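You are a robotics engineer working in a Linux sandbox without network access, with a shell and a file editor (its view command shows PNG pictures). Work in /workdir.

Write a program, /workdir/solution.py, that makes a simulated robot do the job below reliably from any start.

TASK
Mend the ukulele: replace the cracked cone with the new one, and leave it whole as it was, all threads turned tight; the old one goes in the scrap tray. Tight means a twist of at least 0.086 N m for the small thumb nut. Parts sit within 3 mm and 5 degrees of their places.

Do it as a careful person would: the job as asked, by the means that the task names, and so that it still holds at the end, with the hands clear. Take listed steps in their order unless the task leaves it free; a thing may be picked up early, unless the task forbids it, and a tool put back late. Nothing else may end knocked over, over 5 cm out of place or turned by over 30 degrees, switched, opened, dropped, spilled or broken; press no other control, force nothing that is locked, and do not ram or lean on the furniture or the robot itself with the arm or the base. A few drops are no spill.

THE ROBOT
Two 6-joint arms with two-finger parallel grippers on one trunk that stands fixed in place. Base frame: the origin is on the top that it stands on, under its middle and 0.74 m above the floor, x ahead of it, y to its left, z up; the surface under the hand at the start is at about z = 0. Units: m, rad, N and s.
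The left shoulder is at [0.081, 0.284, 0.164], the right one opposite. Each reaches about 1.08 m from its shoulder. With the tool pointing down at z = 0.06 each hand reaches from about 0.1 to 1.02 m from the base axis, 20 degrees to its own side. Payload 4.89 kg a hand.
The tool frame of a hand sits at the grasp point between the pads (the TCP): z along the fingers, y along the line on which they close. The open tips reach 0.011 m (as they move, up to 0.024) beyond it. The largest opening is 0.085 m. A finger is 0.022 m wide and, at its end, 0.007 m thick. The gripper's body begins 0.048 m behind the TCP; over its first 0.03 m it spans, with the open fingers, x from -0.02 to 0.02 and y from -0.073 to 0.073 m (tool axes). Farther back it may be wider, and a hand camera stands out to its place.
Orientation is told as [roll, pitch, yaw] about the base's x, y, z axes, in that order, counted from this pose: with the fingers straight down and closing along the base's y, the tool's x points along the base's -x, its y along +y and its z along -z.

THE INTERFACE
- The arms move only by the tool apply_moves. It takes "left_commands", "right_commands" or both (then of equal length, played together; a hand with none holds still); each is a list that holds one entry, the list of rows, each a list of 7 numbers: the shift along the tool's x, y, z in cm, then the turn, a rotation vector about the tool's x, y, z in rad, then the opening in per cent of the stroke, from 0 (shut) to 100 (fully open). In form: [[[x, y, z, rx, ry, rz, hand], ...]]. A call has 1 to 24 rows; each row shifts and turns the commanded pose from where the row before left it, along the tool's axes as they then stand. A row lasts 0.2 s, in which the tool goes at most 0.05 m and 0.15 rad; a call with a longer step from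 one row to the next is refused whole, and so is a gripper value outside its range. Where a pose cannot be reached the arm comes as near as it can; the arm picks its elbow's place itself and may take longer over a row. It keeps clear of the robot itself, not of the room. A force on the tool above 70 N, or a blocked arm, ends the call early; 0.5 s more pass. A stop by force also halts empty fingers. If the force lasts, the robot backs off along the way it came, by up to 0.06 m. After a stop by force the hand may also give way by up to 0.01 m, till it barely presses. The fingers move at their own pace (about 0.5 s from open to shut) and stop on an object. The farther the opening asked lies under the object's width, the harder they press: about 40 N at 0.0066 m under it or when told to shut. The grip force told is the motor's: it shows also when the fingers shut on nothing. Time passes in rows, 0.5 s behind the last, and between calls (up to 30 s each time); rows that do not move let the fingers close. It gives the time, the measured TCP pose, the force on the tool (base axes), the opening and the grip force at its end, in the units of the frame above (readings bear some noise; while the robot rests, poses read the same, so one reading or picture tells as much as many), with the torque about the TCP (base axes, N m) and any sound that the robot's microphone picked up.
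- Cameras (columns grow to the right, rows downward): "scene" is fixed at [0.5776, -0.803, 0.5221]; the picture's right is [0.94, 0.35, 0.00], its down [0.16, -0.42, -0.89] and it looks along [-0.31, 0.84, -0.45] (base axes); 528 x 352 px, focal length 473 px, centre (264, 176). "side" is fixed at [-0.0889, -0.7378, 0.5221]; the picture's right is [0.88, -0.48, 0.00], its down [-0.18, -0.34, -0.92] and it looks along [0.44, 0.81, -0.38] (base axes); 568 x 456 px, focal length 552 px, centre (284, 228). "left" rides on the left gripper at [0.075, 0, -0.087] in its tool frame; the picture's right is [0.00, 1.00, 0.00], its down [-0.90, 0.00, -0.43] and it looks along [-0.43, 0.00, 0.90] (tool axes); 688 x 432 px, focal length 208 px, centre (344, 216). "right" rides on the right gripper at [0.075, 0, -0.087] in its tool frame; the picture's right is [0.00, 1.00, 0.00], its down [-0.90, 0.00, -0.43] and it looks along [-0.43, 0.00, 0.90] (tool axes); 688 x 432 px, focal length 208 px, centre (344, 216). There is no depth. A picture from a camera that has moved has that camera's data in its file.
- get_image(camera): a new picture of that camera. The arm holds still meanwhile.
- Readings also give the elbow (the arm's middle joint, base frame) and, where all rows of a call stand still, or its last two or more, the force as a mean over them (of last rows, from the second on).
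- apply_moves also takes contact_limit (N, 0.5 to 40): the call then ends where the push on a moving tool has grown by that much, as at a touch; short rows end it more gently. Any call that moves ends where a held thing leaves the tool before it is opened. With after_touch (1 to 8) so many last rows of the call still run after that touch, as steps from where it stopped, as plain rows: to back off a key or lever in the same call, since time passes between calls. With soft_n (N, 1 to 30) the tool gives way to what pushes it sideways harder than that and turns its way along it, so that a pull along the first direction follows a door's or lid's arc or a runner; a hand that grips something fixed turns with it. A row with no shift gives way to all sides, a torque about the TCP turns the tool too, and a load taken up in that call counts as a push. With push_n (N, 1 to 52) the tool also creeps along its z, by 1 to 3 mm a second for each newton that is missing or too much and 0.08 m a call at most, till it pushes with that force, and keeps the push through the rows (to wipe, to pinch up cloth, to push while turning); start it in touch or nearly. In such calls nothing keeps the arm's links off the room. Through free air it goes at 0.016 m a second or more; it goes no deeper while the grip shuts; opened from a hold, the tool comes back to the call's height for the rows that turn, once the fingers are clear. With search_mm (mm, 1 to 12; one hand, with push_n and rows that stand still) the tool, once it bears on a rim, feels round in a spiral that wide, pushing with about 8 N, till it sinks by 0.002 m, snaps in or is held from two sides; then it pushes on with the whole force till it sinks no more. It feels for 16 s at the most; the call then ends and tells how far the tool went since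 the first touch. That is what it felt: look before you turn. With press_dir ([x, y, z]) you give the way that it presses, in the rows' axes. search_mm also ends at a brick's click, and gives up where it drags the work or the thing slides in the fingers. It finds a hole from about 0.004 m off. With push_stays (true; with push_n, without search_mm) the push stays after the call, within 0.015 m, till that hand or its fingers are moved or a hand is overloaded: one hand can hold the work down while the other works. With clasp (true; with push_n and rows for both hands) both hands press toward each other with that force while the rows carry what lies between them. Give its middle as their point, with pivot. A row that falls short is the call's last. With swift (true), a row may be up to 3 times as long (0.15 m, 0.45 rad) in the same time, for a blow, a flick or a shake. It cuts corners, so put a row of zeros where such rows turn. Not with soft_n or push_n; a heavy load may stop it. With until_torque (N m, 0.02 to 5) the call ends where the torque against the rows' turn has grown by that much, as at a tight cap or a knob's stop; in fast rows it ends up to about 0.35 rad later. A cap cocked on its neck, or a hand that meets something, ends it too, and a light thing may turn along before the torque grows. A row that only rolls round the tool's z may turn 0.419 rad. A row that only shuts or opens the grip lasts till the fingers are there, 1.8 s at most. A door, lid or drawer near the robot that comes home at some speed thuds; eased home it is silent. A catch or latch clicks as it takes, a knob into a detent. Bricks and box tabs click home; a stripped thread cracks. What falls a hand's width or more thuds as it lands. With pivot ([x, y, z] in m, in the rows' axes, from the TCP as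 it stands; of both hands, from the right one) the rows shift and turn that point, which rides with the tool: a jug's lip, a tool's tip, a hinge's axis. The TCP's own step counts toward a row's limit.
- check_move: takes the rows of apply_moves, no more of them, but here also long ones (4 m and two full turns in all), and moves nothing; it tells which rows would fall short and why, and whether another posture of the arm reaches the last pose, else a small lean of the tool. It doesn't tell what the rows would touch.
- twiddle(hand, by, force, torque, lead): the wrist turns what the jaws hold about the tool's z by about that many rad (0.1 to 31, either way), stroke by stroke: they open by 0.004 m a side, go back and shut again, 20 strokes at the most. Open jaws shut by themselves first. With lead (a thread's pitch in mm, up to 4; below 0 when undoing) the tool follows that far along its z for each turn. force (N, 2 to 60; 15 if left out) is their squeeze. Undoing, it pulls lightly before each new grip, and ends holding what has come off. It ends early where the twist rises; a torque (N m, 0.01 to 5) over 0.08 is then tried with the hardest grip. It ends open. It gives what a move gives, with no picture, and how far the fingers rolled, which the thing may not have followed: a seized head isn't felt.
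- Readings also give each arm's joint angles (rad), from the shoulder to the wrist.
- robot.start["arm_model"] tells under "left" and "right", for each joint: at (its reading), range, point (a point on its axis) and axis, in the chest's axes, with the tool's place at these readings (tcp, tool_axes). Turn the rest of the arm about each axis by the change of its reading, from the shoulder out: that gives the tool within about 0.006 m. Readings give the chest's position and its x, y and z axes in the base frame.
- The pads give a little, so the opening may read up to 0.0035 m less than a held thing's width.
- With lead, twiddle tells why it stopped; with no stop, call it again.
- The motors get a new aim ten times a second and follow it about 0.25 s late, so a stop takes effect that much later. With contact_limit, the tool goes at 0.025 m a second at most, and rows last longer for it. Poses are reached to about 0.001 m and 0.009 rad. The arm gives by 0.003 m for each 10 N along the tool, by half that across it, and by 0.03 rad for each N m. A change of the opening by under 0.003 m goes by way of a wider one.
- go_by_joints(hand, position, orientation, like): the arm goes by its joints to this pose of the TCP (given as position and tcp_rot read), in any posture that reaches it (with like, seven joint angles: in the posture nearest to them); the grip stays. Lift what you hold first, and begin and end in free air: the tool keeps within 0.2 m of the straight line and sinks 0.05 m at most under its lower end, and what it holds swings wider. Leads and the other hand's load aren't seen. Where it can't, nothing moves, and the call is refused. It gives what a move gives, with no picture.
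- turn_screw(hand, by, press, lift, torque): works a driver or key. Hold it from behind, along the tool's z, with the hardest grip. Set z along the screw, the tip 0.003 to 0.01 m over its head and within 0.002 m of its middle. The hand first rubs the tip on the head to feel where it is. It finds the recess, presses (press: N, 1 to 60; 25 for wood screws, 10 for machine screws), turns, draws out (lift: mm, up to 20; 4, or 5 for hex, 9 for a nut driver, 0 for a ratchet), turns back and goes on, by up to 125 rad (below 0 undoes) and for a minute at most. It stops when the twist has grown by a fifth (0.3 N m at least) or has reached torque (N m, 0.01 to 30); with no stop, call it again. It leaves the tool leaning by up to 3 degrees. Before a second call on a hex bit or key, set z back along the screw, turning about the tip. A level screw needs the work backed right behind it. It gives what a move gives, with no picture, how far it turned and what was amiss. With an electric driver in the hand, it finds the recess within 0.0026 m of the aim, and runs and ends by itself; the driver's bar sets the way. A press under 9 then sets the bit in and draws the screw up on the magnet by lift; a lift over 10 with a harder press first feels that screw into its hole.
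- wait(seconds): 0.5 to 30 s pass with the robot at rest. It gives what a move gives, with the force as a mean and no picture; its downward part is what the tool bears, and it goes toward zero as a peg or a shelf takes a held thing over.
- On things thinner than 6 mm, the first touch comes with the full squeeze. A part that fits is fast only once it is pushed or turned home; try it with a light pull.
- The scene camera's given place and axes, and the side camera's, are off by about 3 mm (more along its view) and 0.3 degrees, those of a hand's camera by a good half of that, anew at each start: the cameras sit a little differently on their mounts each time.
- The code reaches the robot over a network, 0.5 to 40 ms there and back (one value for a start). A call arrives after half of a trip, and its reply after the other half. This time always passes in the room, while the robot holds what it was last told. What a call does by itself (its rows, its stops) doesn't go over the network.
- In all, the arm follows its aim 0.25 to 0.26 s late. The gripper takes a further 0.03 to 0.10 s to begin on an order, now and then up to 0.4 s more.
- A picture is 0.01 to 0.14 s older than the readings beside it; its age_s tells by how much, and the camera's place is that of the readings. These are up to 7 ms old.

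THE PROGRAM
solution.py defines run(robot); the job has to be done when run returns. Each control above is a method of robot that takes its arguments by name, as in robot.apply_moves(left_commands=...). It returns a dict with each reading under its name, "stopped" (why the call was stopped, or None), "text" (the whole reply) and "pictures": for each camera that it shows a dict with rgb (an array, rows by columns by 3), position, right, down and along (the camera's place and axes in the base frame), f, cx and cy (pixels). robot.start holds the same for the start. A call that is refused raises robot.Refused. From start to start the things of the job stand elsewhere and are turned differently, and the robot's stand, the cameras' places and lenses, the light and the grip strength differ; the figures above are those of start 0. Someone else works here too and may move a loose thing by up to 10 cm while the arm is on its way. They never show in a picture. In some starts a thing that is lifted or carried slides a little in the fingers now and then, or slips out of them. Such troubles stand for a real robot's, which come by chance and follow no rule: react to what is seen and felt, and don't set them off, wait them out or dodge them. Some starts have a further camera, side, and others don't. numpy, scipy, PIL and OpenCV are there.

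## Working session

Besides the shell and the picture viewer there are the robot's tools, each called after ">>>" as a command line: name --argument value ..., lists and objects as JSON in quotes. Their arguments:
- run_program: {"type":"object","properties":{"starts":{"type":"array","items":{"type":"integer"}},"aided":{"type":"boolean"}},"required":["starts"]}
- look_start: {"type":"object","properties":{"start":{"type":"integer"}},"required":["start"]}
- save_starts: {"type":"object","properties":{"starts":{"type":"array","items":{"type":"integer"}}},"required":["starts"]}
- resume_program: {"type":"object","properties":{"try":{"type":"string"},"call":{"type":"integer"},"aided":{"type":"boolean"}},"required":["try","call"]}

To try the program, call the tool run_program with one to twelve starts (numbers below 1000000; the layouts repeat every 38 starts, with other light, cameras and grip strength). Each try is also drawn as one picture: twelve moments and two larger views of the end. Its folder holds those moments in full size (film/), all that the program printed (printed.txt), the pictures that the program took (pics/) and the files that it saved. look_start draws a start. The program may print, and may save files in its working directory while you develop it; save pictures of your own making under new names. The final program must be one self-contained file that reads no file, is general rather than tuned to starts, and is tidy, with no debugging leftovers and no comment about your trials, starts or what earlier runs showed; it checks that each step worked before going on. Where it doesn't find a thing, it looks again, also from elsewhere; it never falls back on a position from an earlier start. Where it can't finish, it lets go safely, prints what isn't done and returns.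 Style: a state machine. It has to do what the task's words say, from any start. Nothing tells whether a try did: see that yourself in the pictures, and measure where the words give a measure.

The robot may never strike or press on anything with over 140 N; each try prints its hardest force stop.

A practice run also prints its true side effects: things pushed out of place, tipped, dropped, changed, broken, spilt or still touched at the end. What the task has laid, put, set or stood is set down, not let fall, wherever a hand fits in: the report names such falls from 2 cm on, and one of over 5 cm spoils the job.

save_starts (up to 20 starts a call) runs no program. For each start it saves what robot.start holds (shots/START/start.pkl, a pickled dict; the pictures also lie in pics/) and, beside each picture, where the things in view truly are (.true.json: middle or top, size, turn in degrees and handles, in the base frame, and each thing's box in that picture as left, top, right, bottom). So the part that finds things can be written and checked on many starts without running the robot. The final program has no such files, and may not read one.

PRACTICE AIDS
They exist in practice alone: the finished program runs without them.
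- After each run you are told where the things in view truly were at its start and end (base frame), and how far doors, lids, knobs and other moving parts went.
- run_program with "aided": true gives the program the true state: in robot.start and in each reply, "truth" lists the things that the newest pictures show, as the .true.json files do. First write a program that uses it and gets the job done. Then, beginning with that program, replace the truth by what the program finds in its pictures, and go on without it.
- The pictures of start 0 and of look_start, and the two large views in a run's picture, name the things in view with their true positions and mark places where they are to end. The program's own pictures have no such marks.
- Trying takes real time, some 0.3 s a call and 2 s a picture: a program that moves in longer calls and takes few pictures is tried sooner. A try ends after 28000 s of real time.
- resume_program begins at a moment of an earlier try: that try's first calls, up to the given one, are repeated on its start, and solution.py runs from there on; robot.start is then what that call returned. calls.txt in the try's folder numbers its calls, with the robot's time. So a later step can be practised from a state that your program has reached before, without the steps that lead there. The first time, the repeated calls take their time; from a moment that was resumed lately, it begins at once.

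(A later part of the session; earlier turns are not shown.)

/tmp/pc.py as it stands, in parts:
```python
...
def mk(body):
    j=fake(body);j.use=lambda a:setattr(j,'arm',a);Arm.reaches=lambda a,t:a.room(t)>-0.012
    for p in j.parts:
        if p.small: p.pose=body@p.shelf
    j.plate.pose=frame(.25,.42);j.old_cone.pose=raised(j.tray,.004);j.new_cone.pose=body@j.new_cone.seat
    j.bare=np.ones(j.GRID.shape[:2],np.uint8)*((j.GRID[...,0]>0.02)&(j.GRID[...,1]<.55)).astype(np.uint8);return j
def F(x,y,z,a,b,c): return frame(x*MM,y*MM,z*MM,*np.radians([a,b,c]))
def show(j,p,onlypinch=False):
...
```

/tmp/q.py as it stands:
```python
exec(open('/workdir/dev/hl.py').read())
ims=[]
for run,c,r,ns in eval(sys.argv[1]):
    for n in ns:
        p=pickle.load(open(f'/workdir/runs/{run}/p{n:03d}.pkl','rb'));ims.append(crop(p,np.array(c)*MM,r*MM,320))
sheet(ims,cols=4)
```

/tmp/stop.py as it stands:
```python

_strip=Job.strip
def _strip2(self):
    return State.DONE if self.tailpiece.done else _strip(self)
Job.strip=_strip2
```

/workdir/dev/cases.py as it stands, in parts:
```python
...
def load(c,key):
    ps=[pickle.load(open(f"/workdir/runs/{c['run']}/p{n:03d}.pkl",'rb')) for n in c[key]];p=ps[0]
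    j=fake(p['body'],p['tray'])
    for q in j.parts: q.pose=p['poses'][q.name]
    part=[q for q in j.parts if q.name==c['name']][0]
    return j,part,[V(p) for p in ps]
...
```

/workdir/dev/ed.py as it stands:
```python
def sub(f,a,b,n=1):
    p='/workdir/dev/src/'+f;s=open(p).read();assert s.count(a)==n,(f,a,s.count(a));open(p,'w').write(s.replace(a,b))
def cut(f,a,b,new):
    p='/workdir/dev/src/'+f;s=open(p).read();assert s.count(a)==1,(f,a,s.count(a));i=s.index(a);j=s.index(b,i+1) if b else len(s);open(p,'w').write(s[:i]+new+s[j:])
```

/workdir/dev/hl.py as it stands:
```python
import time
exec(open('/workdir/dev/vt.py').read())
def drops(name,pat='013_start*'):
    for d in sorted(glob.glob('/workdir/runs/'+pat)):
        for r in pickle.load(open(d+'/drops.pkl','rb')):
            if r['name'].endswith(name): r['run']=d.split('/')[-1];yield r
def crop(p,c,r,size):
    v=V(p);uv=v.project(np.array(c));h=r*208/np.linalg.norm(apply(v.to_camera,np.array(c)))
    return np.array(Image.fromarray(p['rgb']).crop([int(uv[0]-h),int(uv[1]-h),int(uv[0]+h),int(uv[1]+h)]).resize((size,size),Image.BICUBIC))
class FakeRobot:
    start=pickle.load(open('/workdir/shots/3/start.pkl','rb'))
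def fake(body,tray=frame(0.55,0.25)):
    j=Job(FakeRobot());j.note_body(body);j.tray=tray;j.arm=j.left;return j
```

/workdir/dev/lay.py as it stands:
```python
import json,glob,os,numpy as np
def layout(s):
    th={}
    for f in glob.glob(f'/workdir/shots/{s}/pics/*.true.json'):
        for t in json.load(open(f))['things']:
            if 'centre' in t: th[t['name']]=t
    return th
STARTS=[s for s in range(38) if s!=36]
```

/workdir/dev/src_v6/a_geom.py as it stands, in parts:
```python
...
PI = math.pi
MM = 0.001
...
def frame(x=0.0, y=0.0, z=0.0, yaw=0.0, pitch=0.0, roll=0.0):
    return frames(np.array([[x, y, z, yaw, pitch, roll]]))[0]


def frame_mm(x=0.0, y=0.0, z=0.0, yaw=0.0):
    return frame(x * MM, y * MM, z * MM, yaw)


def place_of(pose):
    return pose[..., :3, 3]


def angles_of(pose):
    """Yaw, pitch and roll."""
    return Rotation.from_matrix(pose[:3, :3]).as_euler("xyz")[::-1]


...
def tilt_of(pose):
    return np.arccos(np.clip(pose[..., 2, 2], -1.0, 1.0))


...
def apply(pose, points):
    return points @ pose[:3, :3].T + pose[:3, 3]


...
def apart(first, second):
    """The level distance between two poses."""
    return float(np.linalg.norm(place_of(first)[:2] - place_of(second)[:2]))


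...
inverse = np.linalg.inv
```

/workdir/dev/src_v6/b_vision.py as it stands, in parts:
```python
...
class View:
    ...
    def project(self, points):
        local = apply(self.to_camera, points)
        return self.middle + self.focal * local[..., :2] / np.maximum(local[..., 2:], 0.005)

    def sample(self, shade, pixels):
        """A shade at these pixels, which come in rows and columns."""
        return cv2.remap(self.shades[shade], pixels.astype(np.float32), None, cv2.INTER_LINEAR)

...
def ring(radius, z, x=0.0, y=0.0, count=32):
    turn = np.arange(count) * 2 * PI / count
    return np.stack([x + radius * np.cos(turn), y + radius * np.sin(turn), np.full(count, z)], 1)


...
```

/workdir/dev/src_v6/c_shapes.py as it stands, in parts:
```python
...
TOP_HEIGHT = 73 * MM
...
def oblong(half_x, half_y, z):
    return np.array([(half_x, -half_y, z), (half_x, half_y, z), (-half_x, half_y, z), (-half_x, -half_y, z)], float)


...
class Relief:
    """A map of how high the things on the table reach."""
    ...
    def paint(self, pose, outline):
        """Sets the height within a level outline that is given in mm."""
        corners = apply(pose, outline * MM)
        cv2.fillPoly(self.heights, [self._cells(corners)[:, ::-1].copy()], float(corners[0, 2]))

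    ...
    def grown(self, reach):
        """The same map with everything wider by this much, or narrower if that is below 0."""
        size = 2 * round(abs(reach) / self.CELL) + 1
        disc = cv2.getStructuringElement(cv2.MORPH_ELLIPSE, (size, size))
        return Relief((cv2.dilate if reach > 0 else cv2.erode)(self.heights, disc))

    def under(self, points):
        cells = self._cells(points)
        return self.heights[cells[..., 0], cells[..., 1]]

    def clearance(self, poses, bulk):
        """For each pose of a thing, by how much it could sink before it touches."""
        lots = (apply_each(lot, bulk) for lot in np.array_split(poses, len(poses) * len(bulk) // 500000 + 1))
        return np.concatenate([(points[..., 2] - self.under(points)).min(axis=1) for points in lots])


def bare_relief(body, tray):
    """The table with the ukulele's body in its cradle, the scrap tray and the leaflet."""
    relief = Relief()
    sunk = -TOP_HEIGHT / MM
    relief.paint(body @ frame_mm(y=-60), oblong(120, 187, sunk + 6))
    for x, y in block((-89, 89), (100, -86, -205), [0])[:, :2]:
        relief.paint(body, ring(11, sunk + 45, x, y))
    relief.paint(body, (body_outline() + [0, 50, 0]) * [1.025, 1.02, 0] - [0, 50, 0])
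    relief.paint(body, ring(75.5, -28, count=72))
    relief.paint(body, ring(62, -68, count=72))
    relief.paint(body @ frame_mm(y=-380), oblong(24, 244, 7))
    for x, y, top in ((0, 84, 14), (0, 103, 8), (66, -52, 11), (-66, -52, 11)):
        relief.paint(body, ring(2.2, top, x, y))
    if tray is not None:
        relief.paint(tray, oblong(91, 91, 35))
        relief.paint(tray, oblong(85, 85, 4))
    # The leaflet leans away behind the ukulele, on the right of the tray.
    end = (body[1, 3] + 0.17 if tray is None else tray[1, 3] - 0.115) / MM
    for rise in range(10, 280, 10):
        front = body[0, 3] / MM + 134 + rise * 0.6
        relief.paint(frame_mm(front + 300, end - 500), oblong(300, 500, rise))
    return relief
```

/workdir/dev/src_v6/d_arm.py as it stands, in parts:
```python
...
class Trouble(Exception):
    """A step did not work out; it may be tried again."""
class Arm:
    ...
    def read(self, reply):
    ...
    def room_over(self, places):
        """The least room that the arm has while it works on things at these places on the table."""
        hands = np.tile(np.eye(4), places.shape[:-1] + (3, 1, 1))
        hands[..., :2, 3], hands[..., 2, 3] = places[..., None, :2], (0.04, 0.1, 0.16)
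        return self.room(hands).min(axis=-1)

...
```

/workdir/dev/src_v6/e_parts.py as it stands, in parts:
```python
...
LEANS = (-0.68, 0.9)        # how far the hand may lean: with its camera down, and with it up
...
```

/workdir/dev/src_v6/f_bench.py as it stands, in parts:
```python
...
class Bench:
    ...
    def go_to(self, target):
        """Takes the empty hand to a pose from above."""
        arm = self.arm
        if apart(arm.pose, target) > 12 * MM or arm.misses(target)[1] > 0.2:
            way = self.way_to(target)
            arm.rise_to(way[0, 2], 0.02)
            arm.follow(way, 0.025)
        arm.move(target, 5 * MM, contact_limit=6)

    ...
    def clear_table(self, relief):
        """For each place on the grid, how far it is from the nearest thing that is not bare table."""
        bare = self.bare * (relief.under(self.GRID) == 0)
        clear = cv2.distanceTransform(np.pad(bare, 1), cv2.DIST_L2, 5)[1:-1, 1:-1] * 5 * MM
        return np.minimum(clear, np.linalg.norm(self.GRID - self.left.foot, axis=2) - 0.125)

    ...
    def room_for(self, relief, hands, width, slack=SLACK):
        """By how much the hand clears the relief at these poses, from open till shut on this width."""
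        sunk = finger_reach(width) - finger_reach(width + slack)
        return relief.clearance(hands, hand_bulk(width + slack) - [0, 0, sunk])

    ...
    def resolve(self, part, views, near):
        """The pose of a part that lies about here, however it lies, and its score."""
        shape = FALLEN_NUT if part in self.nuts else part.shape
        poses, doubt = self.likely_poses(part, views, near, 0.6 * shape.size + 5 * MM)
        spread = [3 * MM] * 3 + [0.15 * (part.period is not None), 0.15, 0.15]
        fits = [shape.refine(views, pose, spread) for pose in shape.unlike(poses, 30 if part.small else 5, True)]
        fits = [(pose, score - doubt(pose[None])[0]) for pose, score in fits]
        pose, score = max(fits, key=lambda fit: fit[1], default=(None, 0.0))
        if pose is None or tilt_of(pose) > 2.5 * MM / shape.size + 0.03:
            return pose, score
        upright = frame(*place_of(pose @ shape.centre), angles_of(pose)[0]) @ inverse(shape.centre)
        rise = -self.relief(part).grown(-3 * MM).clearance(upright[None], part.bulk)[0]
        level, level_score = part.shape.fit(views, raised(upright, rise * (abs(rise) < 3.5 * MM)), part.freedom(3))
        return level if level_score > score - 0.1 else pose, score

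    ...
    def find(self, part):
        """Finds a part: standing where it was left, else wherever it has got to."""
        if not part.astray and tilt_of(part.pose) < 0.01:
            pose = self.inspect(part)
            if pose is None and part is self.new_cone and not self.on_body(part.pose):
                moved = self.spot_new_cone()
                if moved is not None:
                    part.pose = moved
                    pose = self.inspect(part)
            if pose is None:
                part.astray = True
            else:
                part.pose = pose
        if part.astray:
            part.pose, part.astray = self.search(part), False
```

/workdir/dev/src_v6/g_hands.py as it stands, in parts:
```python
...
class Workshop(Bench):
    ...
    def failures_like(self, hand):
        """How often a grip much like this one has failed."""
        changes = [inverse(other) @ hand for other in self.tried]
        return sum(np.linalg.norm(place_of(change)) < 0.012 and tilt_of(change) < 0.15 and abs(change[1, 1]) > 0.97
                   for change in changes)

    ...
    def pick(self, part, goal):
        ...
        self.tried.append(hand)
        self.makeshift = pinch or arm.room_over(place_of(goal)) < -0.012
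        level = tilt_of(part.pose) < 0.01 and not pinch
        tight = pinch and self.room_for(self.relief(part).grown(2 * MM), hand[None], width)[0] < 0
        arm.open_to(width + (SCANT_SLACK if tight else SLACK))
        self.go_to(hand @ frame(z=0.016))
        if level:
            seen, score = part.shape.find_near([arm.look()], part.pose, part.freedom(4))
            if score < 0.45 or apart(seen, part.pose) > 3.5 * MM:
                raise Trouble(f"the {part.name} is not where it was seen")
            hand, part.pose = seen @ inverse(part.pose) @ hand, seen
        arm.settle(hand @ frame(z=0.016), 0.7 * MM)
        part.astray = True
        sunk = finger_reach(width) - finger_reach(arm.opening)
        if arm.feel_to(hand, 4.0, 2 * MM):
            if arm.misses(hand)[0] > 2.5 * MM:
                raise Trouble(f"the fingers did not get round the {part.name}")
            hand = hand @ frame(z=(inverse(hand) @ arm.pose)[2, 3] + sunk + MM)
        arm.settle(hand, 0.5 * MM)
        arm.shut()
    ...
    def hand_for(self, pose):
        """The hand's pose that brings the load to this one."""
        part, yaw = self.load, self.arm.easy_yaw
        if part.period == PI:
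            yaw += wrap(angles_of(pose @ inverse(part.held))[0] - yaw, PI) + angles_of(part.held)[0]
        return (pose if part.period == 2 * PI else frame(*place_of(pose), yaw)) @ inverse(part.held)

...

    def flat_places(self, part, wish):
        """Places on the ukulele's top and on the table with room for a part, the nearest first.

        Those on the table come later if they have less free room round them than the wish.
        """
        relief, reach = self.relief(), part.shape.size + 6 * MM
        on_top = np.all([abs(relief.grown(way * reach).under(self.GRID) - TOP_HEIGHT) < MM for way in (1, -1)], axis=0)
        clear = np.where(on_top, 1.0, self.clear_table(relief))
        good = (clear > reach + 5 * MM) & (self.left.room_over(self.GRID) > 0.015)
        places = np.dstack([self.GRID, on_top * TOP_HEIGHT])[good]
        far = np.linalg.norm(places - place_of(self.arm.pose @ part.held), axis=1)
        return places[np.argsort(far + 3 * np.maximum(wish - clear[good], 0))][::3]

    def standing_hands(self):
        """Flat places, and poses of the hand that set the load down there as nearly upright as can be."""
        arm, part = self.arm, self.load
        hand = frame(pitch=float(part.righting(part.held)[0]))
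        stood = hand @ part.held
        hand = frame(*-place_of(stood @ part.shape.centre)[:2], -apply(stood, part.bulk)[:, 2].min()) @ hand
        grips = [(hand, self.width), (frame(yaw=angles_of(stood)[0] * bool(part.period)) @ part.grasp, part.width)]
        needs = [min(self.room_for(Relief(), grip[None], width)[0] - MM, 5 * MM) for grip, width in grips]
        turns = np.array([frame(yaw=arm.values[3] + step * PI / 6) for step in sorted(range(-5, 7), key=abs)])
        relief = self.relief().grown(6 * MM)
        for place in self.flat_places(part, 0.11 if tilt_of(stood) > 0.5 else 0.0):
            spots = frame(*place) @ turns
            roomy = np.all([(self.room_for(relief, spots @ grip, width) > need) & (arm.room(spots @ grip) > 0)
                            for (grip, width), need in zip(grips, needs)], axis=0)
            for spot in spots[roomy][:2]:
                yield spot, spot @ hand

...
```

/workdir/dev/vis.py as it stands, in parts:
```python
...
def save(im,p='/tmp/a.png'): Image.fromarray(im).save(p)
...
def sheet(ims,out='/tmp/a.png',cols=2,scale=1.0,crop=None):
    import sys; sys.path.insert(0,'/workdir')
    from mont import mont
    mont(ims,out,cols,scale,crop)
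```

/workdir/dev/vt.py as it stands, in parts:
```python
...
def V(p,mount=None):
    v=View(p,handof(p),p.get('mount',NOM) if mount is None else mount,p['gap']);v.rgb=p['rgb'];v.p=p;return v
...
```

```bash
cd /workdir; python /tmp/q.py "[('024_start120',(136,28,3),50,(28,29,55,56,35,36,37,38))]"; cat dev/vt.py; python - <<'E'
exec(open('/workdir/dev/hl.py').read())
for n in (29,55,56,35,36,37,38):
    p=pickle.load(open(f'/workdir/runs/024_start120/p{n:03d}.pkl','rb'));v=V(p)
    P=frame(.133,.032,0,np.radians(-65)) if n>50 else frame(.138,.024,0,np.radians(-52))
    a=v.sample('rgb',v.project(apply(P,np.array([[[10,10,3],[-10,10,3],[10,-21,11.4],[25,0,0]]])*MM)))
    print(n,a.round().astype(int).tolist())
E
```

```text
import sys,glob,pickle; sys.path.insert(0,'/workdir/dev')
for f in sorted(glob.glob('/workdir/dev/'+__import__('os').environ.get('SRC','src')+'/[a-h]_*.py')): exec(compile(open(f).read(),f,'exec'))
from vis import P,sheet,save,Image
import lay
NOM=np.eye(4);NOM[:3,:3]=np.diag(TOOL_AXES)@np.array([[0,1,0],[-.9026,0,-.4305],[-.4305,0,.9026]]).T;NOM[:3,3]=[-.075,0,.087]
def handof(p):
    if 'hand' in p: return p['hand']
    H=np.eye(4);H[:3,:3]=p['R']@np.diag(TOOL_AXES);H[:3,3]=p['tcp'];return H
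def mountof(x):
    D=np.eye(4);D[:3,:3]=Rotation.from_rotvec(x[3:6]).as_matrix();D[:3,3]=x[:3];return NOM@D
def V(p,mount=None):
    v=View(p,handof(p),p.get('mount',NOM) if mount is None else mount,p['gap']);v.rgb=p['rgb'];v.p=p;return v
def fmt(T): return f"{(T[:3,3]*1000).round(2).tolist()} {np.degrees(angles_of(T)).round(2).tolist()}"
def draw(v,items,box=None,k=4,mask=True,size=None,shade=None):
    px=[(v.trace(T,*g.edges(v,T))) for sh,T in items for g in sh.groups]
    if box is None:
        a=np.vstack([p for p,_ in px]);c=(a.max(0)+a.min(0))/2;r=max((a.max(0)-a.min(0))/[4,3])*.5+5;box=[int(c[0]-4*r),int(c[1]-3*r),int(c[0]+4*r),int(c[1]+3*r)]
    if size: k=size/(box[2]-box[0])
    im=v.rgb.copy() if shade is None else np.dstack([(np.clip(v.shades[shade],0,1)*255).astype(np.uint8)]*3)
    if mask: im[v.shades['seen']<.5,1]//=2;im[v.shades['seen']<.5,2]|=64
    im=np.array(Image.fromarray(im).crop(box).resize((int((box[2]-box[0])*k),int((box[3]-box[1])*k)),Image.BICUBIC))
    for p,n in px:
        for q,m in zip((p+.5-box[:2])*k,n):
            cv2.line(im,tuple(int(t) for t in np.clip(q,-999,9999)),tuple(int(t) for t in np.clip(q+m*3,-999,9999)),(0,255,0));cv2.circle(im,tuple(int(t) for t in np.clip(q,-999,9999)),1,(255,0,0),-1)
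    return im
29 [[[125, 102, 39], [95, 77, 26], [98, 79, 28], [118, 98, 72]]]
55 [[[19, 23, 30], [11, 14, 20], [24, 29, 35], [27, 32, 40]]]
56 [[[184, 156, 65], [140, 115, 45], [21, 24, 31], [145, 117, 85]]]
35 [[[100, 82, 35], [90, 76, 30], [133, 111, 46], [138, 112, 85]]]
36 [[[133, 112, 44], [136, 114, 45], [204, 183, 88], [130, 108, 84]]]
37 [[[249, 255, 255], [249, 255, 230], [251, 255, 238], [144, 118, 83]]]
38 [[[109, 91, 36], [90, 74, 28], [195, 166, 74], [133, 110, 83]]]
```

View /tmp/a.png

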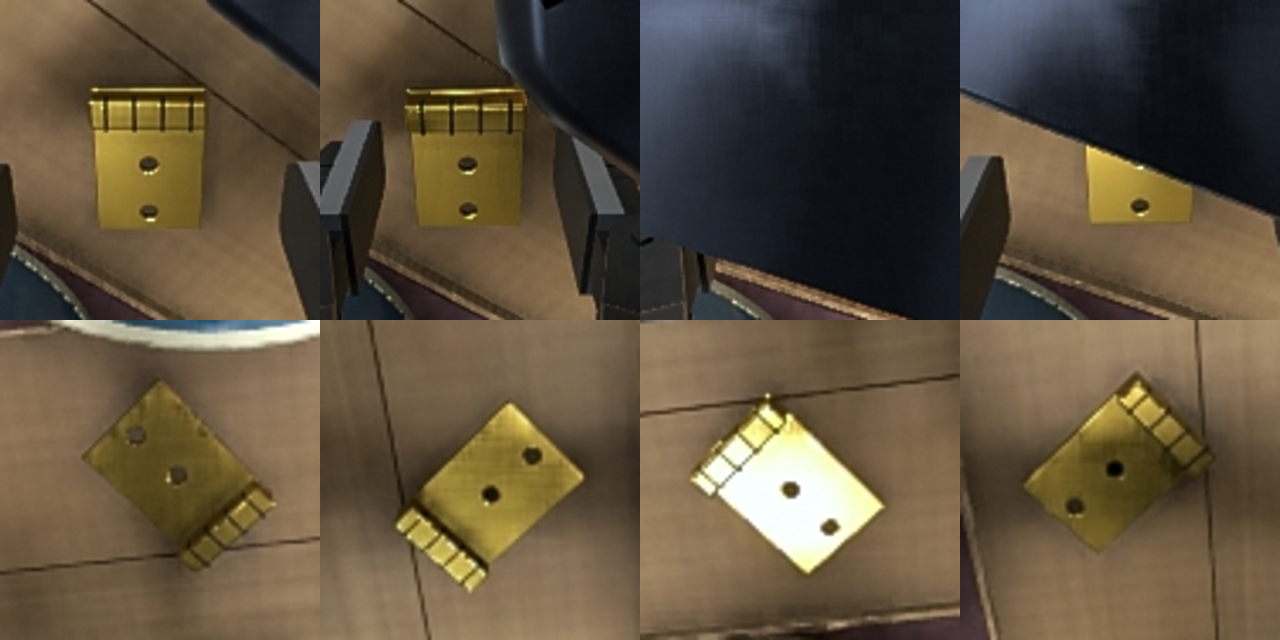

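```bash
cd /workdir; python - <<'E'
exec(open('/workdir/dev/hl.py').read())
ims=[]
for n in (28,56,31,33):
    p=pickle.load(open(f'/workdir/runs/024_start120/p{n:03d}.pkl','rb'));ims.append(p['rgb']);print(n,(V(p).eye*1000).round())
sheet(ims,cols=2)
E
```

```text
28 [ 68. -29. 145.]
56 [ 50.  -5. 144.]
31 [214.  15. 290.]
33 [ 64.  34. 291.]
```

View /tmp/a.png

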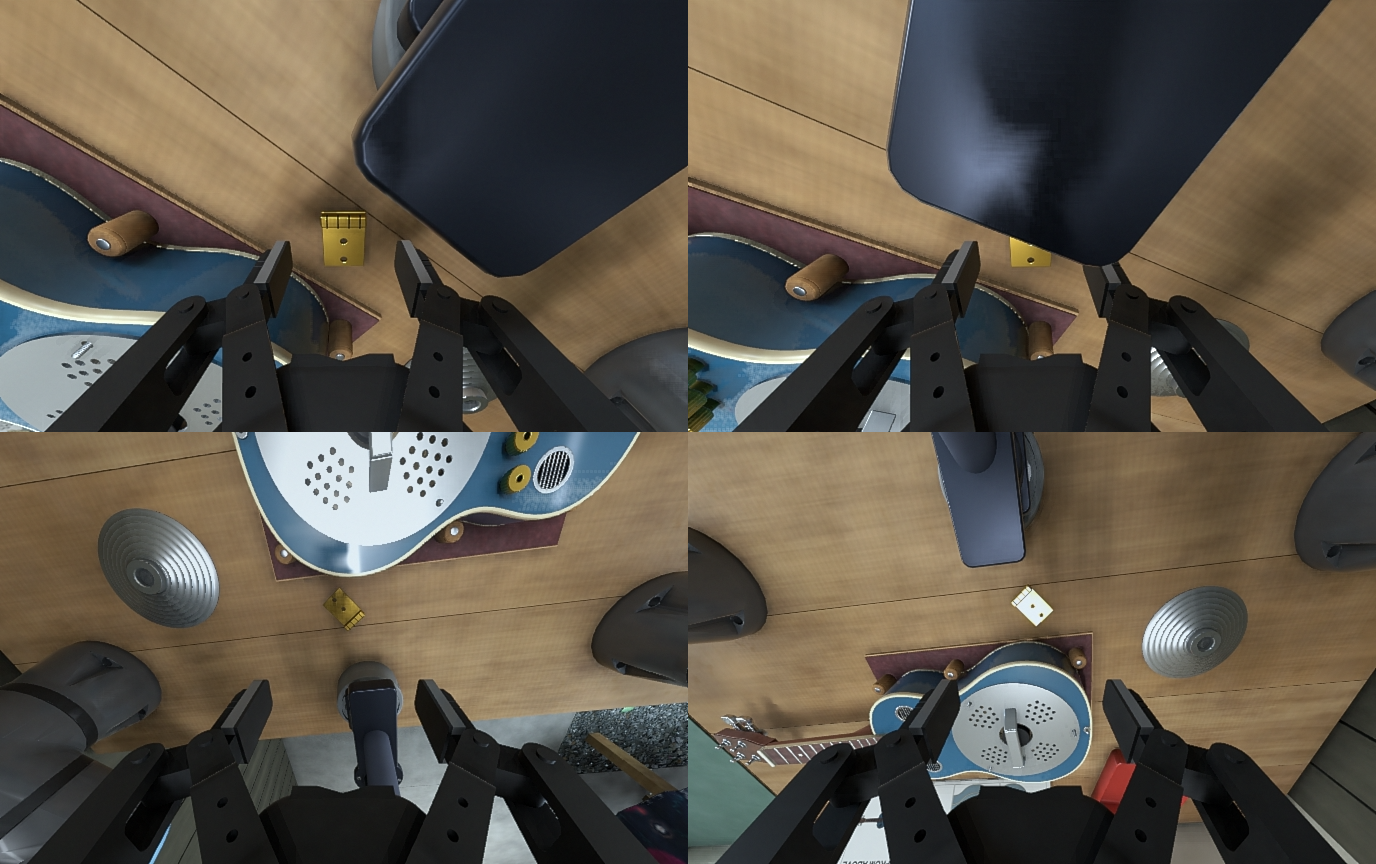

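```bash
cd /workdir; python - <<'E'
exec(open('/workdir/dev/hl.py').read())
vs={n:V(pickle.load(open(f'/workdir/runs/024_start120/p{n:03d}.pkl','rb'))) for n in (28,56,33)}
for obs in ({28:(352,137),56:(200,172),33:(274,136)},{28:(510,281),56:(430,270),33:(339,130)}):
    r=least_squares(lambda x:np.concatenate([vs[n].project(x)-o for n,o in obs.items()]),[.07,0,.1]);print((r.x*1000).round(),r.fun.round())
ims=[]
for d in sorted(glob.glob('/workdir/runs/021_start*'))[:8]:
    for f in sorted(glob.glob(d+'/p00*.pkl')):
        p=pickle.load(open(f,'rb'))
        if p['side']=='left' and abs(p['hand'][2,3]-.35)<.003: break
    im=crop(p,(0.02,0,0.08),.2,300);ims.append(im)
sheet(ims,cols=4)
E
```

```text
[ 70. -26. 105.] [-1.  3. -1. -3.  1. -5.]
[ 72.  28. 104.] [-1.  2. -1. -1.  1. -4.]
```

View /tmp/a.png

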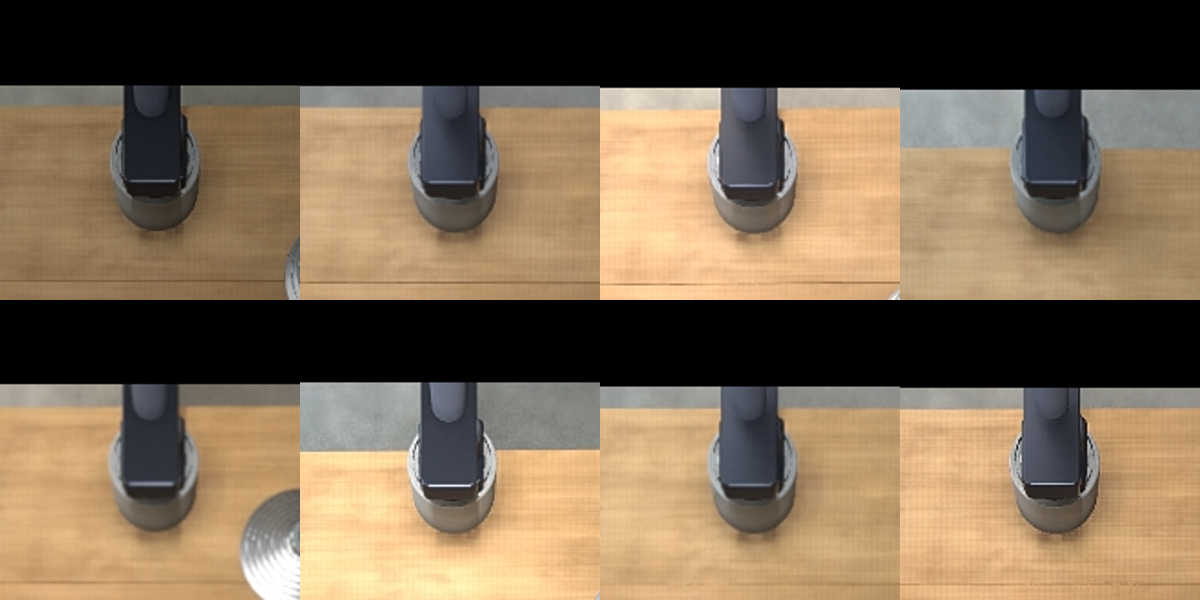

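```bash
cd /workdir; python - <<'E'
import json,numpy as np,cv2
from PIL import Image
ims=[]
for cam in ('scene','side'):
    j=json.load(open(f'start0/pics/000_{cam}.json'));im=np.array(Image.open(f'runs/022_start120/pics/000_{cam}.png').convert('RGB'))
    j=json.load(open(f'runs/022_start120/pics/000_{cam}.json'))
    im=cv2.resize(im,None,fx=1.3,fy=1.3)
    for x in (-.1,0,.072):
        for z in (0,.105,.2,.3,.4):
            d=np.array([x,0,z])-j['position'];w=d@j['along'];u=j['cx']+j['f']*(d@j['right'])/w;v=j['cy']+j['f']*(d@j['down'])/w
            cv2.circle(im,(int(u*1.3),int(v*1.3)),2,(0,255,0),-1)
    ims.append(im)
H=max(i.shape[0] for i in ims)
Image.fromarray(np.hstack([np.pad(i,((0,H-i.shape[0]),(0,0),(0,0))) for i in ims])).save('/tmp/a.png')
E
```

```text
(no output)
```

View /tmp/a.png

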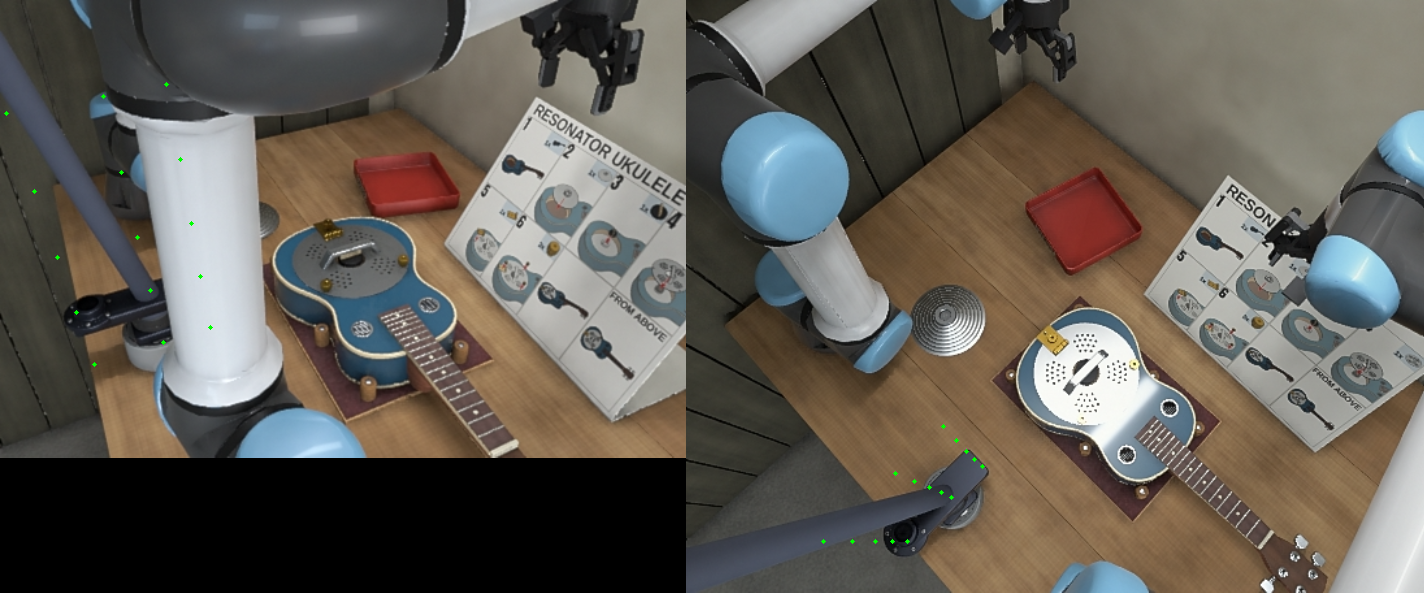

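```bash
cd /workdir; python - <<'E'
exec(open('dev/ed.py').read())
sub('d_arm.py' if 0 else 'c_shapes.py','''    """The table with the ukulele's body in its cradle, the scrap tray and the leaflet."""
    relief = Relief()
''','''    """The table with the robot's trunk, the ukulele's body in its cradle, the scrap tray and the leaflet."""
    relief = Relief()
    relief.paint(frame(), ring(50, 60))
    relief.paint(frame_mm(-30), oblong(105, 32, 115))
    relief.paint(frame_mm(-60), oblong(85, 25, 200))
''')
sub('f_bench.py','''        if pose is None or tilt_of(pose) > 2.5 * MM / shape.size + 0.03:
            return pose, score
        upright = frame(*place_of(pose @ shape.centre), angles_of(pose)[0]) @ inverse(shape.centre)
        rise = -self.relief(part).grown(-3 * MM).clearance(upright[None], part.bulk)[0]
''','''        if pose is None:
            return pose, score
        relief = self.relief(part)
        on_flat = np.ptp(relief.under(apply(pose, part.bulk))) < MM
        if tilt_of(pose) > (0.3 if on_flat else 2.5 * MM / shape.size + 0.03):
            return pose, score
        upright = frame(*place_of(pose @ shape.centre), angles_of(pose)[0]) @ inverse(shape.centre)
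        rise = -relief.grown(-3 * MM).clearance(upright[None], part.bulk)[0]
''')
sub('g_hands.py','''        arm = self.arm
        self.tried.append(hand)
''','''        arm, repeated = self.arm, self.failures_like(hand) > 0
        self.tried.append(hand)
''')
sub('g_hands.py','''            if score < 0.45 or apart(seen, part.pose) > 3.5 * MM:
                raise Trouble(f"the {part.name} is not where it was seen")
            hand, part.pose = seen @ inverse(part.pose) @ hand, seen
''','''            if score > 0.45 and apart(seen, part.pose) < 3.5 * MM:
                hand, part.pose = seen @ inverse(part.pose) @ hand, seen
            elif not repeated:
                raise Trouble(f"the {part.name} is not where it was seen")
''')
cut('g_hands.py','    def flat_places','    def standing_hands','''    def flat_places(self, part):
        """Places on the ukulele's top and on the table with room for a part, the nearest first.

        Those on the table come later if they have little free room round them.
        """
        relief, reach = self.relief(), part.shape.size + 6 * MM
        on_top = np.all([abs(relief.grown(way * reach).under(self.GRID) - TOP_HEIGHT) < MM for way in (1, -1)], axis=0)
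        clear = np.where(on_top, 1.0, self.clear_table(relief))
        good = (clear > reach + 5 * MM) & (self.left.room_over(self.GRID) > 0.015)
        places = np.dstack([self.GRID, on_top * TOP_HEIGHT])[good]
        far = np.linalg.norm(places - place_of(self.arm.pose @ part.held), axis=1)
        return places[np.argsort(far + 3 * np.maximum(0.11 - clear[good], 0))][::3]

''')
sub('g_hands.py','''        for place in self.flat_places(part, 0.11 if tilt_of(stood) > 0.5 else 0.0):
''','''        shelves = [place_of(self.body @ part.shelf)] if part.small and tilt_of(stood) < 0.2 else []
        for place in [*shelves, *self.flat_places(part)]:
''')
E
cat /tmp/pc.py | head -40; grep -n "def standing_hands" -A22 dev/src/g_hands.py
```

```text
exec(open('/workdir/dev/hl.py').read())
def mk(body):
    j=fake(body);j.use=lambda a:setattr(j,'arm',a);Arm.reaches=lambda a,t:a.room(t)>-0.012
    for p in j.parts:
        if p.small: p.pose=body@p.shelf
    j.plate.pose=frame(.25,.42);j.old_cone.pose=raised(j.tray,.004);j.new_cone.pose=body@j.new_cone.seat
    j.bare=np.ones(j.GRID.shape[:2],np.uint8)*((j.GRID[...,0]>0.02)&(j.GRID[...,1]<.55)).astype(np.uint8);return j
def F(x,y,z,a,b,c): return frame(x*MM,y*MM,z*MM,*np.radians([a,b,c]))
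def show(j,p,onlypinch=False):
    t=time.time()
    try:
        if onlypinch: h,w=j.pinch_grips(p)[0];pin=True
        else: h,w,pin=j.choose_grip(p,j.body)
    except Trouble as e: print(p.name,e);return
    j.makeshift=True;j.take(p,inverse(h)@p.pose,w);j.arm.pose=h;j.arm.values=j.arm.values_of(h);t1=time.time()
    pl,hand=next(j.standing_hands())
    print(p.name,j.arm.side,fmt(h),w,pin,'held',fmt(p.held),'\n    ->',fmt(inverse(j.body)@pl),fmt(hand),'tilt %.0f'%np.degrees(tilt_of(hand@p.held)),'%.1fs %.1fs'%(t1-t,time.time()-t1));j.load=None;j.arm=j.left
j=mk(frame(.257,-.02,.073));p=j.new_cone;p.pose=F(206.3,66,49.3,3,-31.5,-28.1);show(j,p);show(j,p,True)
j=mk(frame(.357,.03,.073));p=j.biscuit;p.pose=F(368.8,-17.8,53.7,3,5.4,18.6);show(j,p)
j=mk(frame(.307,-.02,.073));p=j.tailpiece;j.plate.pose=j.body
p.pose=F(348.3,-67,75,2,0,0);show(j,p);p.pose=F(253.3,-172.3,73,124,0,0);show(j,p);p.pose=F(321.7,-118.1,75,-7,0,0);show(j,p)
p.pose=j.body@p.shelf;p=j.nuts[0];p.pose=F(253,-164,88,0,0,180);show(j,p);p.pose=F(252.4,-164.5,81.5,3,-40,89.9);show(j,p)
p.pose=F(180,-20,15,0,0,180);show(j,p);p.pose=j.body@p.shelf
p=j.plate;p.pose=F(300,170,35,0,0,-25);show(j,p);show(j,p,True);p.pose=F(170,30,40,0,-35,0);show(j,p)
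162:    def standing_hands(self):
163-        """Flat places, and poses of the hand that set the load down there as nearly upright as can be."""
164-        arm, part = self.arm, self.load
165-        hand = frame(pitch=float(part.righting(part.held)[0]))
166-        stood = hand @ part.held
167-        hand = frame(*-place_of(stood @ part.shape.centre)[:2], -apply(stood, part.bulk)[:, 2].min()) @ hand
168-        grips = [(hand, self.width), (frame(yaw=angles_of(stood)[0] * bool(part.period)) @ part.grasp, part.width)]
169-        needs = [min(self.room_for(Relief(), grip[None], width)[0] - MM, 5 * MM) for grip, width in grips]
170-        turns = np.array([frame(yaw=arm.values[3] + step * PI / 6) for step in sorted(range(-5, 7), key=abs)])
171-        relief = self.relief().grown(6 * MM)
172-        shelves = [place_of(self.body @ part.shelf)] if part.small and tilt_of(stood) < 0.2 else []
173-        for place in [*shelves, *self.flat_places(part)]:
174-            spots = frame(*place) @ turns
175-            roomy = np.all([(self.room_for(relief, spots @ grip, width) > need) & (arm.room(spots @ grip) > 0)
176-                            for (grip, width), need in zip(grips, needs)], axis=0)
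177-            for spot in spots[roomy][:2]:
178-                yield spot, spot @ hand
179-
180-    def stand_up(self):
181-        """Sets down a load that is in a makeshift grip, where it can be taken anew."""
182-        for place, hand in itertools.islice(self.standing_hands(), 60):
183-            if self.arm.reaches(hand):
184-                return self.set_down(place, hand)
```

```bash
cd /workdir; python - <<'E'
exec(open('dev/ed.py').read())
sub('g_hands.py','''        turns = np.array([frame(yaw=arm.values[3] + step * PI / 6) for step in sorted(range(-5, 7), key=abs)])
''','''        yaw = angles_of(self.body)[0] - angles_of(stood)[0] if part.period else arm.values[3]
        turns = np.array([frame(yaw=yaw + step * PI / 6) for step in sorted(range(-5, 7), key=abs)])
''')
E
cat >> /tmp/pc.py <<'E'
print('---')
j=mk(frame(.307,-.02,.073));j.plate.pose=j.body;j.biscuit.pose=j.body@j.biscuit.seat;p=j.tailpiece
for q in (F(266,17,75,8,0,0),F(139,25,0,-52,0,0),F(133,32,0,-65,0,0),F(155,25,0,-20,0,0),F(165,60,0,-30,0,0)):
    p.pose=q;show(j,p)
E
python /tmp/pc.py 2>&1 | cut -c1-190
```

```text
new cone left [185.01, 86.62, 83.25] [50.12, -13.05, -42.21] 0.04 True held [-9.78, 0.0, -43.99] [-46.37, 8.04, -8.35] 
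    -> [-17.0, 235.0, -73.0] [50.12, 0.0, 0.0] [240.49, 215.58, 45.06] [50.12, -11.57, 0.0] tilt 0 0.7s 0.7s
new cone left [186.39, 86.6, 83.16] [-158.56, 8.72, 36.97] 0.04 True held [-5.74, 0.0, -43.98] [152.76, -8.77, 4.49] 
    -> [-17.0, 235.0, -73.0] [-158.56, 0.0, 0.0] [241.73, 215.68, 44.32] [-158.56, -9.84, 0.0] tilt 0 0.4s 0.8s
biscuit bridge left [372.95, -30.1, 90.69] [3.0, 5.4, 18.6] 0.004 False held [-0.0, -0.0, -39.2] [-0.0, 0.0, -0.0] 
    -> [24.0, -104.0, 0.0] [0.0, 0.0, 0.0] [381.0, -74.0, 112.2] [0.0, 0.0, 0.0] tilt 0 0.0s 0.2s
tailpiece left [348.82, -81.99, 98.3] [-88.0, 0.0, 0.0] 0.034 False held [-15.0, 0.0, -23.3] [90.0, 0.0, 0.0] 
    -> [59.0, -149.0, 0.0] [-60.0, 0.0, 0.0] [373.5, -181.99, 96.3] [-60.0, 0.0, 0.0] tilt 0 0.0s 0.3s
tailpiece left [248.39, -175.61, 97.05] [-146.0, 0.01, 0.0] 0.034 True held [-5.92, 0.0, -24.06] [-90.0, 0.0, 0.01] 
    -> [-202.0, -150.0, -73.0] [90.0, 0.0, 0.0] [105.0, -164.08, 24.05] [90.0, 0.01, 0.0] tilt 0 5.2s 0.2s
tailpiece left [306.06, -116.18, 96.69] [-7.0, -1.35, 0.0] 0.05 True held [15.24, 0.0, -22.06] [-0.0, 1.35, -0.0] 
    -> [-202.0, -100.0, -73.0] [0.0, 0.0, 0.0] [89.24, -120.0, 21.69] [0.0, -1.35, 0.0] tilt 0 5.2s 0.2s
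near nut left [243.14, -172.98, 98.75] [42.34, -50.3, 0.0] 0.018000000000000002 True held [0.25, 0.0, -17.12] [-54.96, 34.66, 140.95] 
    -> [-57.0, -140.0, 0.0] [-107.66, 0.0, 0.0] [243.78, -179.53, 91.41] [-107.66, 51.57, 0.0] tilt 78 2.1s 0.1s
near nut left [254.38, -186.2, 101.62] [-89.27, 41.74, -3.31] 0.018000000000000002 True held [-2.82, 0.0, -29.52] [121.42, -30.19, 39.46] 
    -> [-57.0, -145.0, 0.0] [-149.27, 0.0, 0.0] [265.09, -156.03, 98.68] [-149.27, -38.96, 0.0] tilt 9 4.0s 0.1s
near nut the fingers have no room at the near nut
cover plate left [300.0, 187.88, 73.34] [0.0, 0.0, -25.0] 0.016 False held [0.0, 0.0, -42.3] [0.0, 0.0, -0.0] 
    -> [-7.0, 235.0, -73.0] [0.0, 0.0, 0.0] [300.0, 215.0, 42.3] [0.0, 0.0, 0.0] tilt 0 0.0s 1.1s
cover plate left [300.9, 189.43, 76.67] [-0.0, 0.0, -25.0] 0.016 True held [-0.89, 0.0, -45.97] [0.0, -0.0, -0.0] 
    -> [-7.0, 235.0, -73.0] [0.0, 0.0, 0.0] [300.9, 215.0, 45.97] [0.0, 0.0, 0.0] tilt 0 1.9s 1.1s
cover plate left [163.27, 30.0, 83.82] [0.0, -0.02, 0.0] 0.016 True held [6.72, 0.0, -43.82] [0.0, -34.98, 0.0] 
    -> [-67.0, 235.0, -73.0] [0.0, 0.0, 0.0] [259.62, 215.0, 39.76] [0.0, 34.98, 0.0] tilt 0 3.1s 1.2s
---
tailpiece left [266.76, 11.62, 99.1] [98.0, -0.31, -0.0] 0.034 True held [5.3, 0.0, -24.13] [-90.0, 0.0, -0.31] 
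    -> [59.0, -149.0, 0.0] [150.0, 0.0, 0.0] [370.7, -171.71, 97.1] [150.0, -0.31, 0.0] tilt 0 5.9s 0.2s
tailpiece left [127.18, 15.77, 23.3] [-142.0, 0.0, 0.0] 0.034 False held [-15.0, 0.0, -23.3] [90.0, 0.0, 0.0] 
    -> [59.0, -149.0, 0.0] [-60.0, 0.0, 0.0] [373.5, -181.99, 96.3] [-60.0, 0.0, 0.0] tilt 0 0.0s 0.2s
tailpiece left [119.41, 25.66, 23.3] [-155.0, 0.0, 0.0] 0.034 False held [-15.0, 0.0, -23.3] [90.0, 0.0, 0.0] 
    -> [59.0, -149.0, 0.0] [-60.0, 0.0, 0.0] [373.5, -181.99, 96.3] [-60.0, 0.0, 0.0] tilt 0 0.0s 0.2s
tailpiece left [156.05, 24.62, 21.76] [160.0, 1.09, -0.0] 0.05 True held [1.53, 0.0, -21.74] [180.0, 1.09, 0.0] 
    -> [59.0, -149.0, 0.0] [-150.0, 0.0, 0.0] [366.97, -168.44, 94.76] [-150.0, 1.09, 0.0] tilt 0 5.6s 0.2s
tailpiece left [153.93, 66.39, 21.88] [150.0, -0.36, 0.0] 0.05 True held [-12.92, -0.0, -21.8] [180.0, -0.36, 0.0] 
    -> [59.0, -149.0, 0.0] [-30.0, 0.0, 0.0] [377.07, -175.39, 94.88] [-30.0, -0.36, 0.0] tilt 0 5.2s 0.2s
```

```bash
cd /workdir; python - <<'E'
exec(open('dev/ed.py').read())
sub('g_hands.py','''        yaw = angles_of(self.body)[0] - angles_of(stood)[0] if part.period else arm.values[3]
        turns = np.array([frame(yaw=yaw + step * PI / 6) for step in sorted(range(-5, 7), key=abs)])
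''','''        turns = np.array([frame(yaw=arm.values[3] + step * PI / 6) for step in sorted(range(-5, 7), key=abs)])
''')
sub('g_hands.py','''        shelves = [place_of(self.body @ part.shelf)] if part.small and tilt_of(stood) < 0.2 else []
        for place in [*shelves, *self.flat_places(part)]:
''','''        for place in self.flat_places(part):
''')
sub('g_hands.py','''        """Flat places, and poses of the hand that set the load down there as nearly upright as can be."""
        arm, part = self.arm, self.load
''','''        """The load's shelf and flat places, with poses of the hand that stand it there as upright as can be."""
        arm, part = self.arm, self.load
        if part.small and part.period:
            hand = self.hand_for(self.body @ part.shelf)
            if tilt_of(hand) < -LEANS[0] and self.room_for(self.relief(), hand[None], self.width)[0] > -MM:
                yield self.body @ part.shelf, hand
''')
E
sed -i 's/^j=mk(frame(.307,-.02,.073));p=j.tailpiece;j.plate.pose=j.body$/&;j.biscuit.pose=j.body/' /tmp/pc.py
python /tmp/pc.py 2>&1 | grep -A1 "^tailpiece\|^bisc" | cut -c1-190
python dev/res2.py x "for n in j.nuts: n.done,n.threaded,n.pose=True,False,j.body@n.shelf
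j.tailpiece.astray=True
j.run(State.STRIP)" /tmp/stop.py
```

```text
biscuit bridge left [372.95, -30.1, 90.69] [3.0, 5.4, 18.6] 0.004 False held [-0.0, -0.0, -39.2] [-0.0, 0.0, -0.0] 
    -> [24.0, -104.0, 0.0] [0.0, 0.0, 0.0] [381.0, -74.0, 112.2] [-0.0, 0.0, 0.0] tilt 0 0.0s 0.0s
tailpiece left [348.82, -81.99, 98.3] [-88.0, 0.0, 0.0] 0.034 False held [-15.0, 0.0, -23.3] [90.0, 0.0, 0.0] 
    -> [59.0, -149.0, 0.0] [0.0, 0.0, 0.0] [366.0, -184.0, 96.3] [-90.0, 0.0, 0.0] tilt 0 0.0s 0.0s
tailpiece left [248.39, -175.61, 97.05] [-146.0, 0.01, 0.0] 0.034 True held [-5.92, 0.0, -24.06] [-90.0, 0.0, 0.01] 
    -> [59.0, -149.0, 0.0] [0.0, 0.0, 0.0] [366.0, -163.08, 97.05] [90.0, 0.01, 0.0] tilt 0 5.8s 0.0s
tailpiece left [323.02, -107.39, 99.01] [-97.0, -1.94, 0.0] 0.034 True held [9.97, -0.0, -24.36] [90.0, 0.0, 1.94] 
    -> [59.0, -149.0, 0.0] [0.0, 0.0, 0.0] [366.0, -158.21, 97.01] [-90.0, -1.94, 0.0] tilt 0 5.5s 0.0s
--
tailpiece left [266.76, 11.62, 99.1] [98.0, -0.31, -0.0] 0.034 True held [5.3, 0.0, -24.13] [-90.0, 0.0, -0.31] 
    -> [59.0, -149.0, 0.0] [0.0, 0.0, 0.0] [366.0, -174.43, 97.1] [90.0, -0.31, 0.0] tilt 0 4.4s 0.0s
tailpiece left [127.18, 15.77, 23.3] [-142.0, 0.0, 0.0] 0.034 False held [-15.0, 0.0, -23.3] [90.0, 0.0, 0.0] 
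    -> [59.0, -149.0, 0.0] [0.0, 0.0, 0.0] [366.0, -184.0, 96.3] [-90.0, 0.0, 0.0] tilt 0 0.0s 0.0s
tailpiece left [119.41, 25.66, 23.3] [-155.0, 0.0, 0.0] 0.034 False held [-15.0, 0.0, -23.3] [90.0, 0.0, 0.0] 
    -> [59.0, -149.0, 0.0] [0.0, 0.0, 0.0] [366.0, -184.0, 96.3] [-90.0, 0.0, 0.0] tilt 0 0.0s 0.0s
tailpiece left [156.05, 24.62, 21.76] [160.0, 1.09, -0.0] 0.05 True held [1.53, 0.0, -21.74] [180.0, 1.09, 0.0] 
    -> [59.0, -149.0, 0.0] [0.0, 0.0, 0.0] [367.12, -169.0, 94.76] [180.0, 1.09, 0.0] tilt 0 4.7s 0.0s
tailpiece left [153.93, 66.39, 21.88] [150.0, -0.36, 0.0] 0.05 True held [-12.92, -0.0, -21.8] [180.0, -0.36, 0.0] 
    -> [59.0, -149.0, 0.0] [0.0, 0.0, 0.0] [353.21, -169.0, 94.88] [180.0, -0.36, 0.0] tilt 0 5.1s 0.0s
1954 solution.py
```

>>> resume_program --try "022_start120" --call 311 --aided true

```text
start 120: the program ran to its end; ended at 1299 s after 250 calls; force stops 0; side effects: none; picture: runs/025_start120/film.png
truly, at the start (base frame, m): new cone middle [0.211, 0.258, 0.014], turned 99.0 degrees; biscuit bridge middle [0.307, -0.02, 0.077], turned -90.0 degrees; cover plate middle [0.307, -0.02, 0.086], turned -90.0 degrees; tailpiece middle [0.307, 0.064, 0.081], turned -90.0 degrees; small thumb nut middle [0.307, 0.064, 0.086], turned -90.0 degrees; small thumb nut middle [0.373, -0.072, 0.083], turned -90.0 degrees; small thumb nut middle [0.241, -0.072, 0.083], turned -90.0 degrees; cracked cone middle [0.307, -0.02, 0.059], turned -90.0 degrees; scrap tray top [0.549, 0.214, 0.004], turned -105.0 degrees; leaflet middle [0.605, -0.195, 0.133], turned -92.0 degrees; scrap tray middle [0.549, 0.214, 0.018], turned -105.0 degrees; resonator ukulele middle [0.307, -0.218, 0.047], turned -90.0 degrees
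truly, at the end (base frame, m): new cone middle [0.211, 0.258, 0.014], turned 99.0 degrees; biscuit bridge middle [0.306, -0.019, 0.077], turned -90.0 degrees; cover plate middle [0.306, -0.019, 0.086], turned -89.0 degrees; tailpiece middle [0.366, -0.167, 0.079], turned -90.0 degrees; small thumb nut middle [0.272, -0.127, 0.081], turned -90.0 degrees; small thumb nut middle [0.293, -0.127, 0.081], turned -88.0 degrees; small thumb nut middle [0.247, -0.128, 0.081], turned -73.0 degrees; cracked cone middle [0.306, -0.019, 0.059], turned -90.0 degrees; scrap tray top [0.549, 0.214, 0.004], turned -105.0 degrees; resonator ukulele middle [0.307, -0.217, 0.047], turned -90.0 degrees; leaflet middle [0.605, -0.195, 0.133], turned -92.0 degrees
While trying to take off the tailpiece, the cover plate and the biscuit bridge: the fingers missed the tailpiece.
While trying to take off the tailpiece, the cover plate and the biscuit bridge: the fingers missed the tailpiece.
The ukulele is mended.
```

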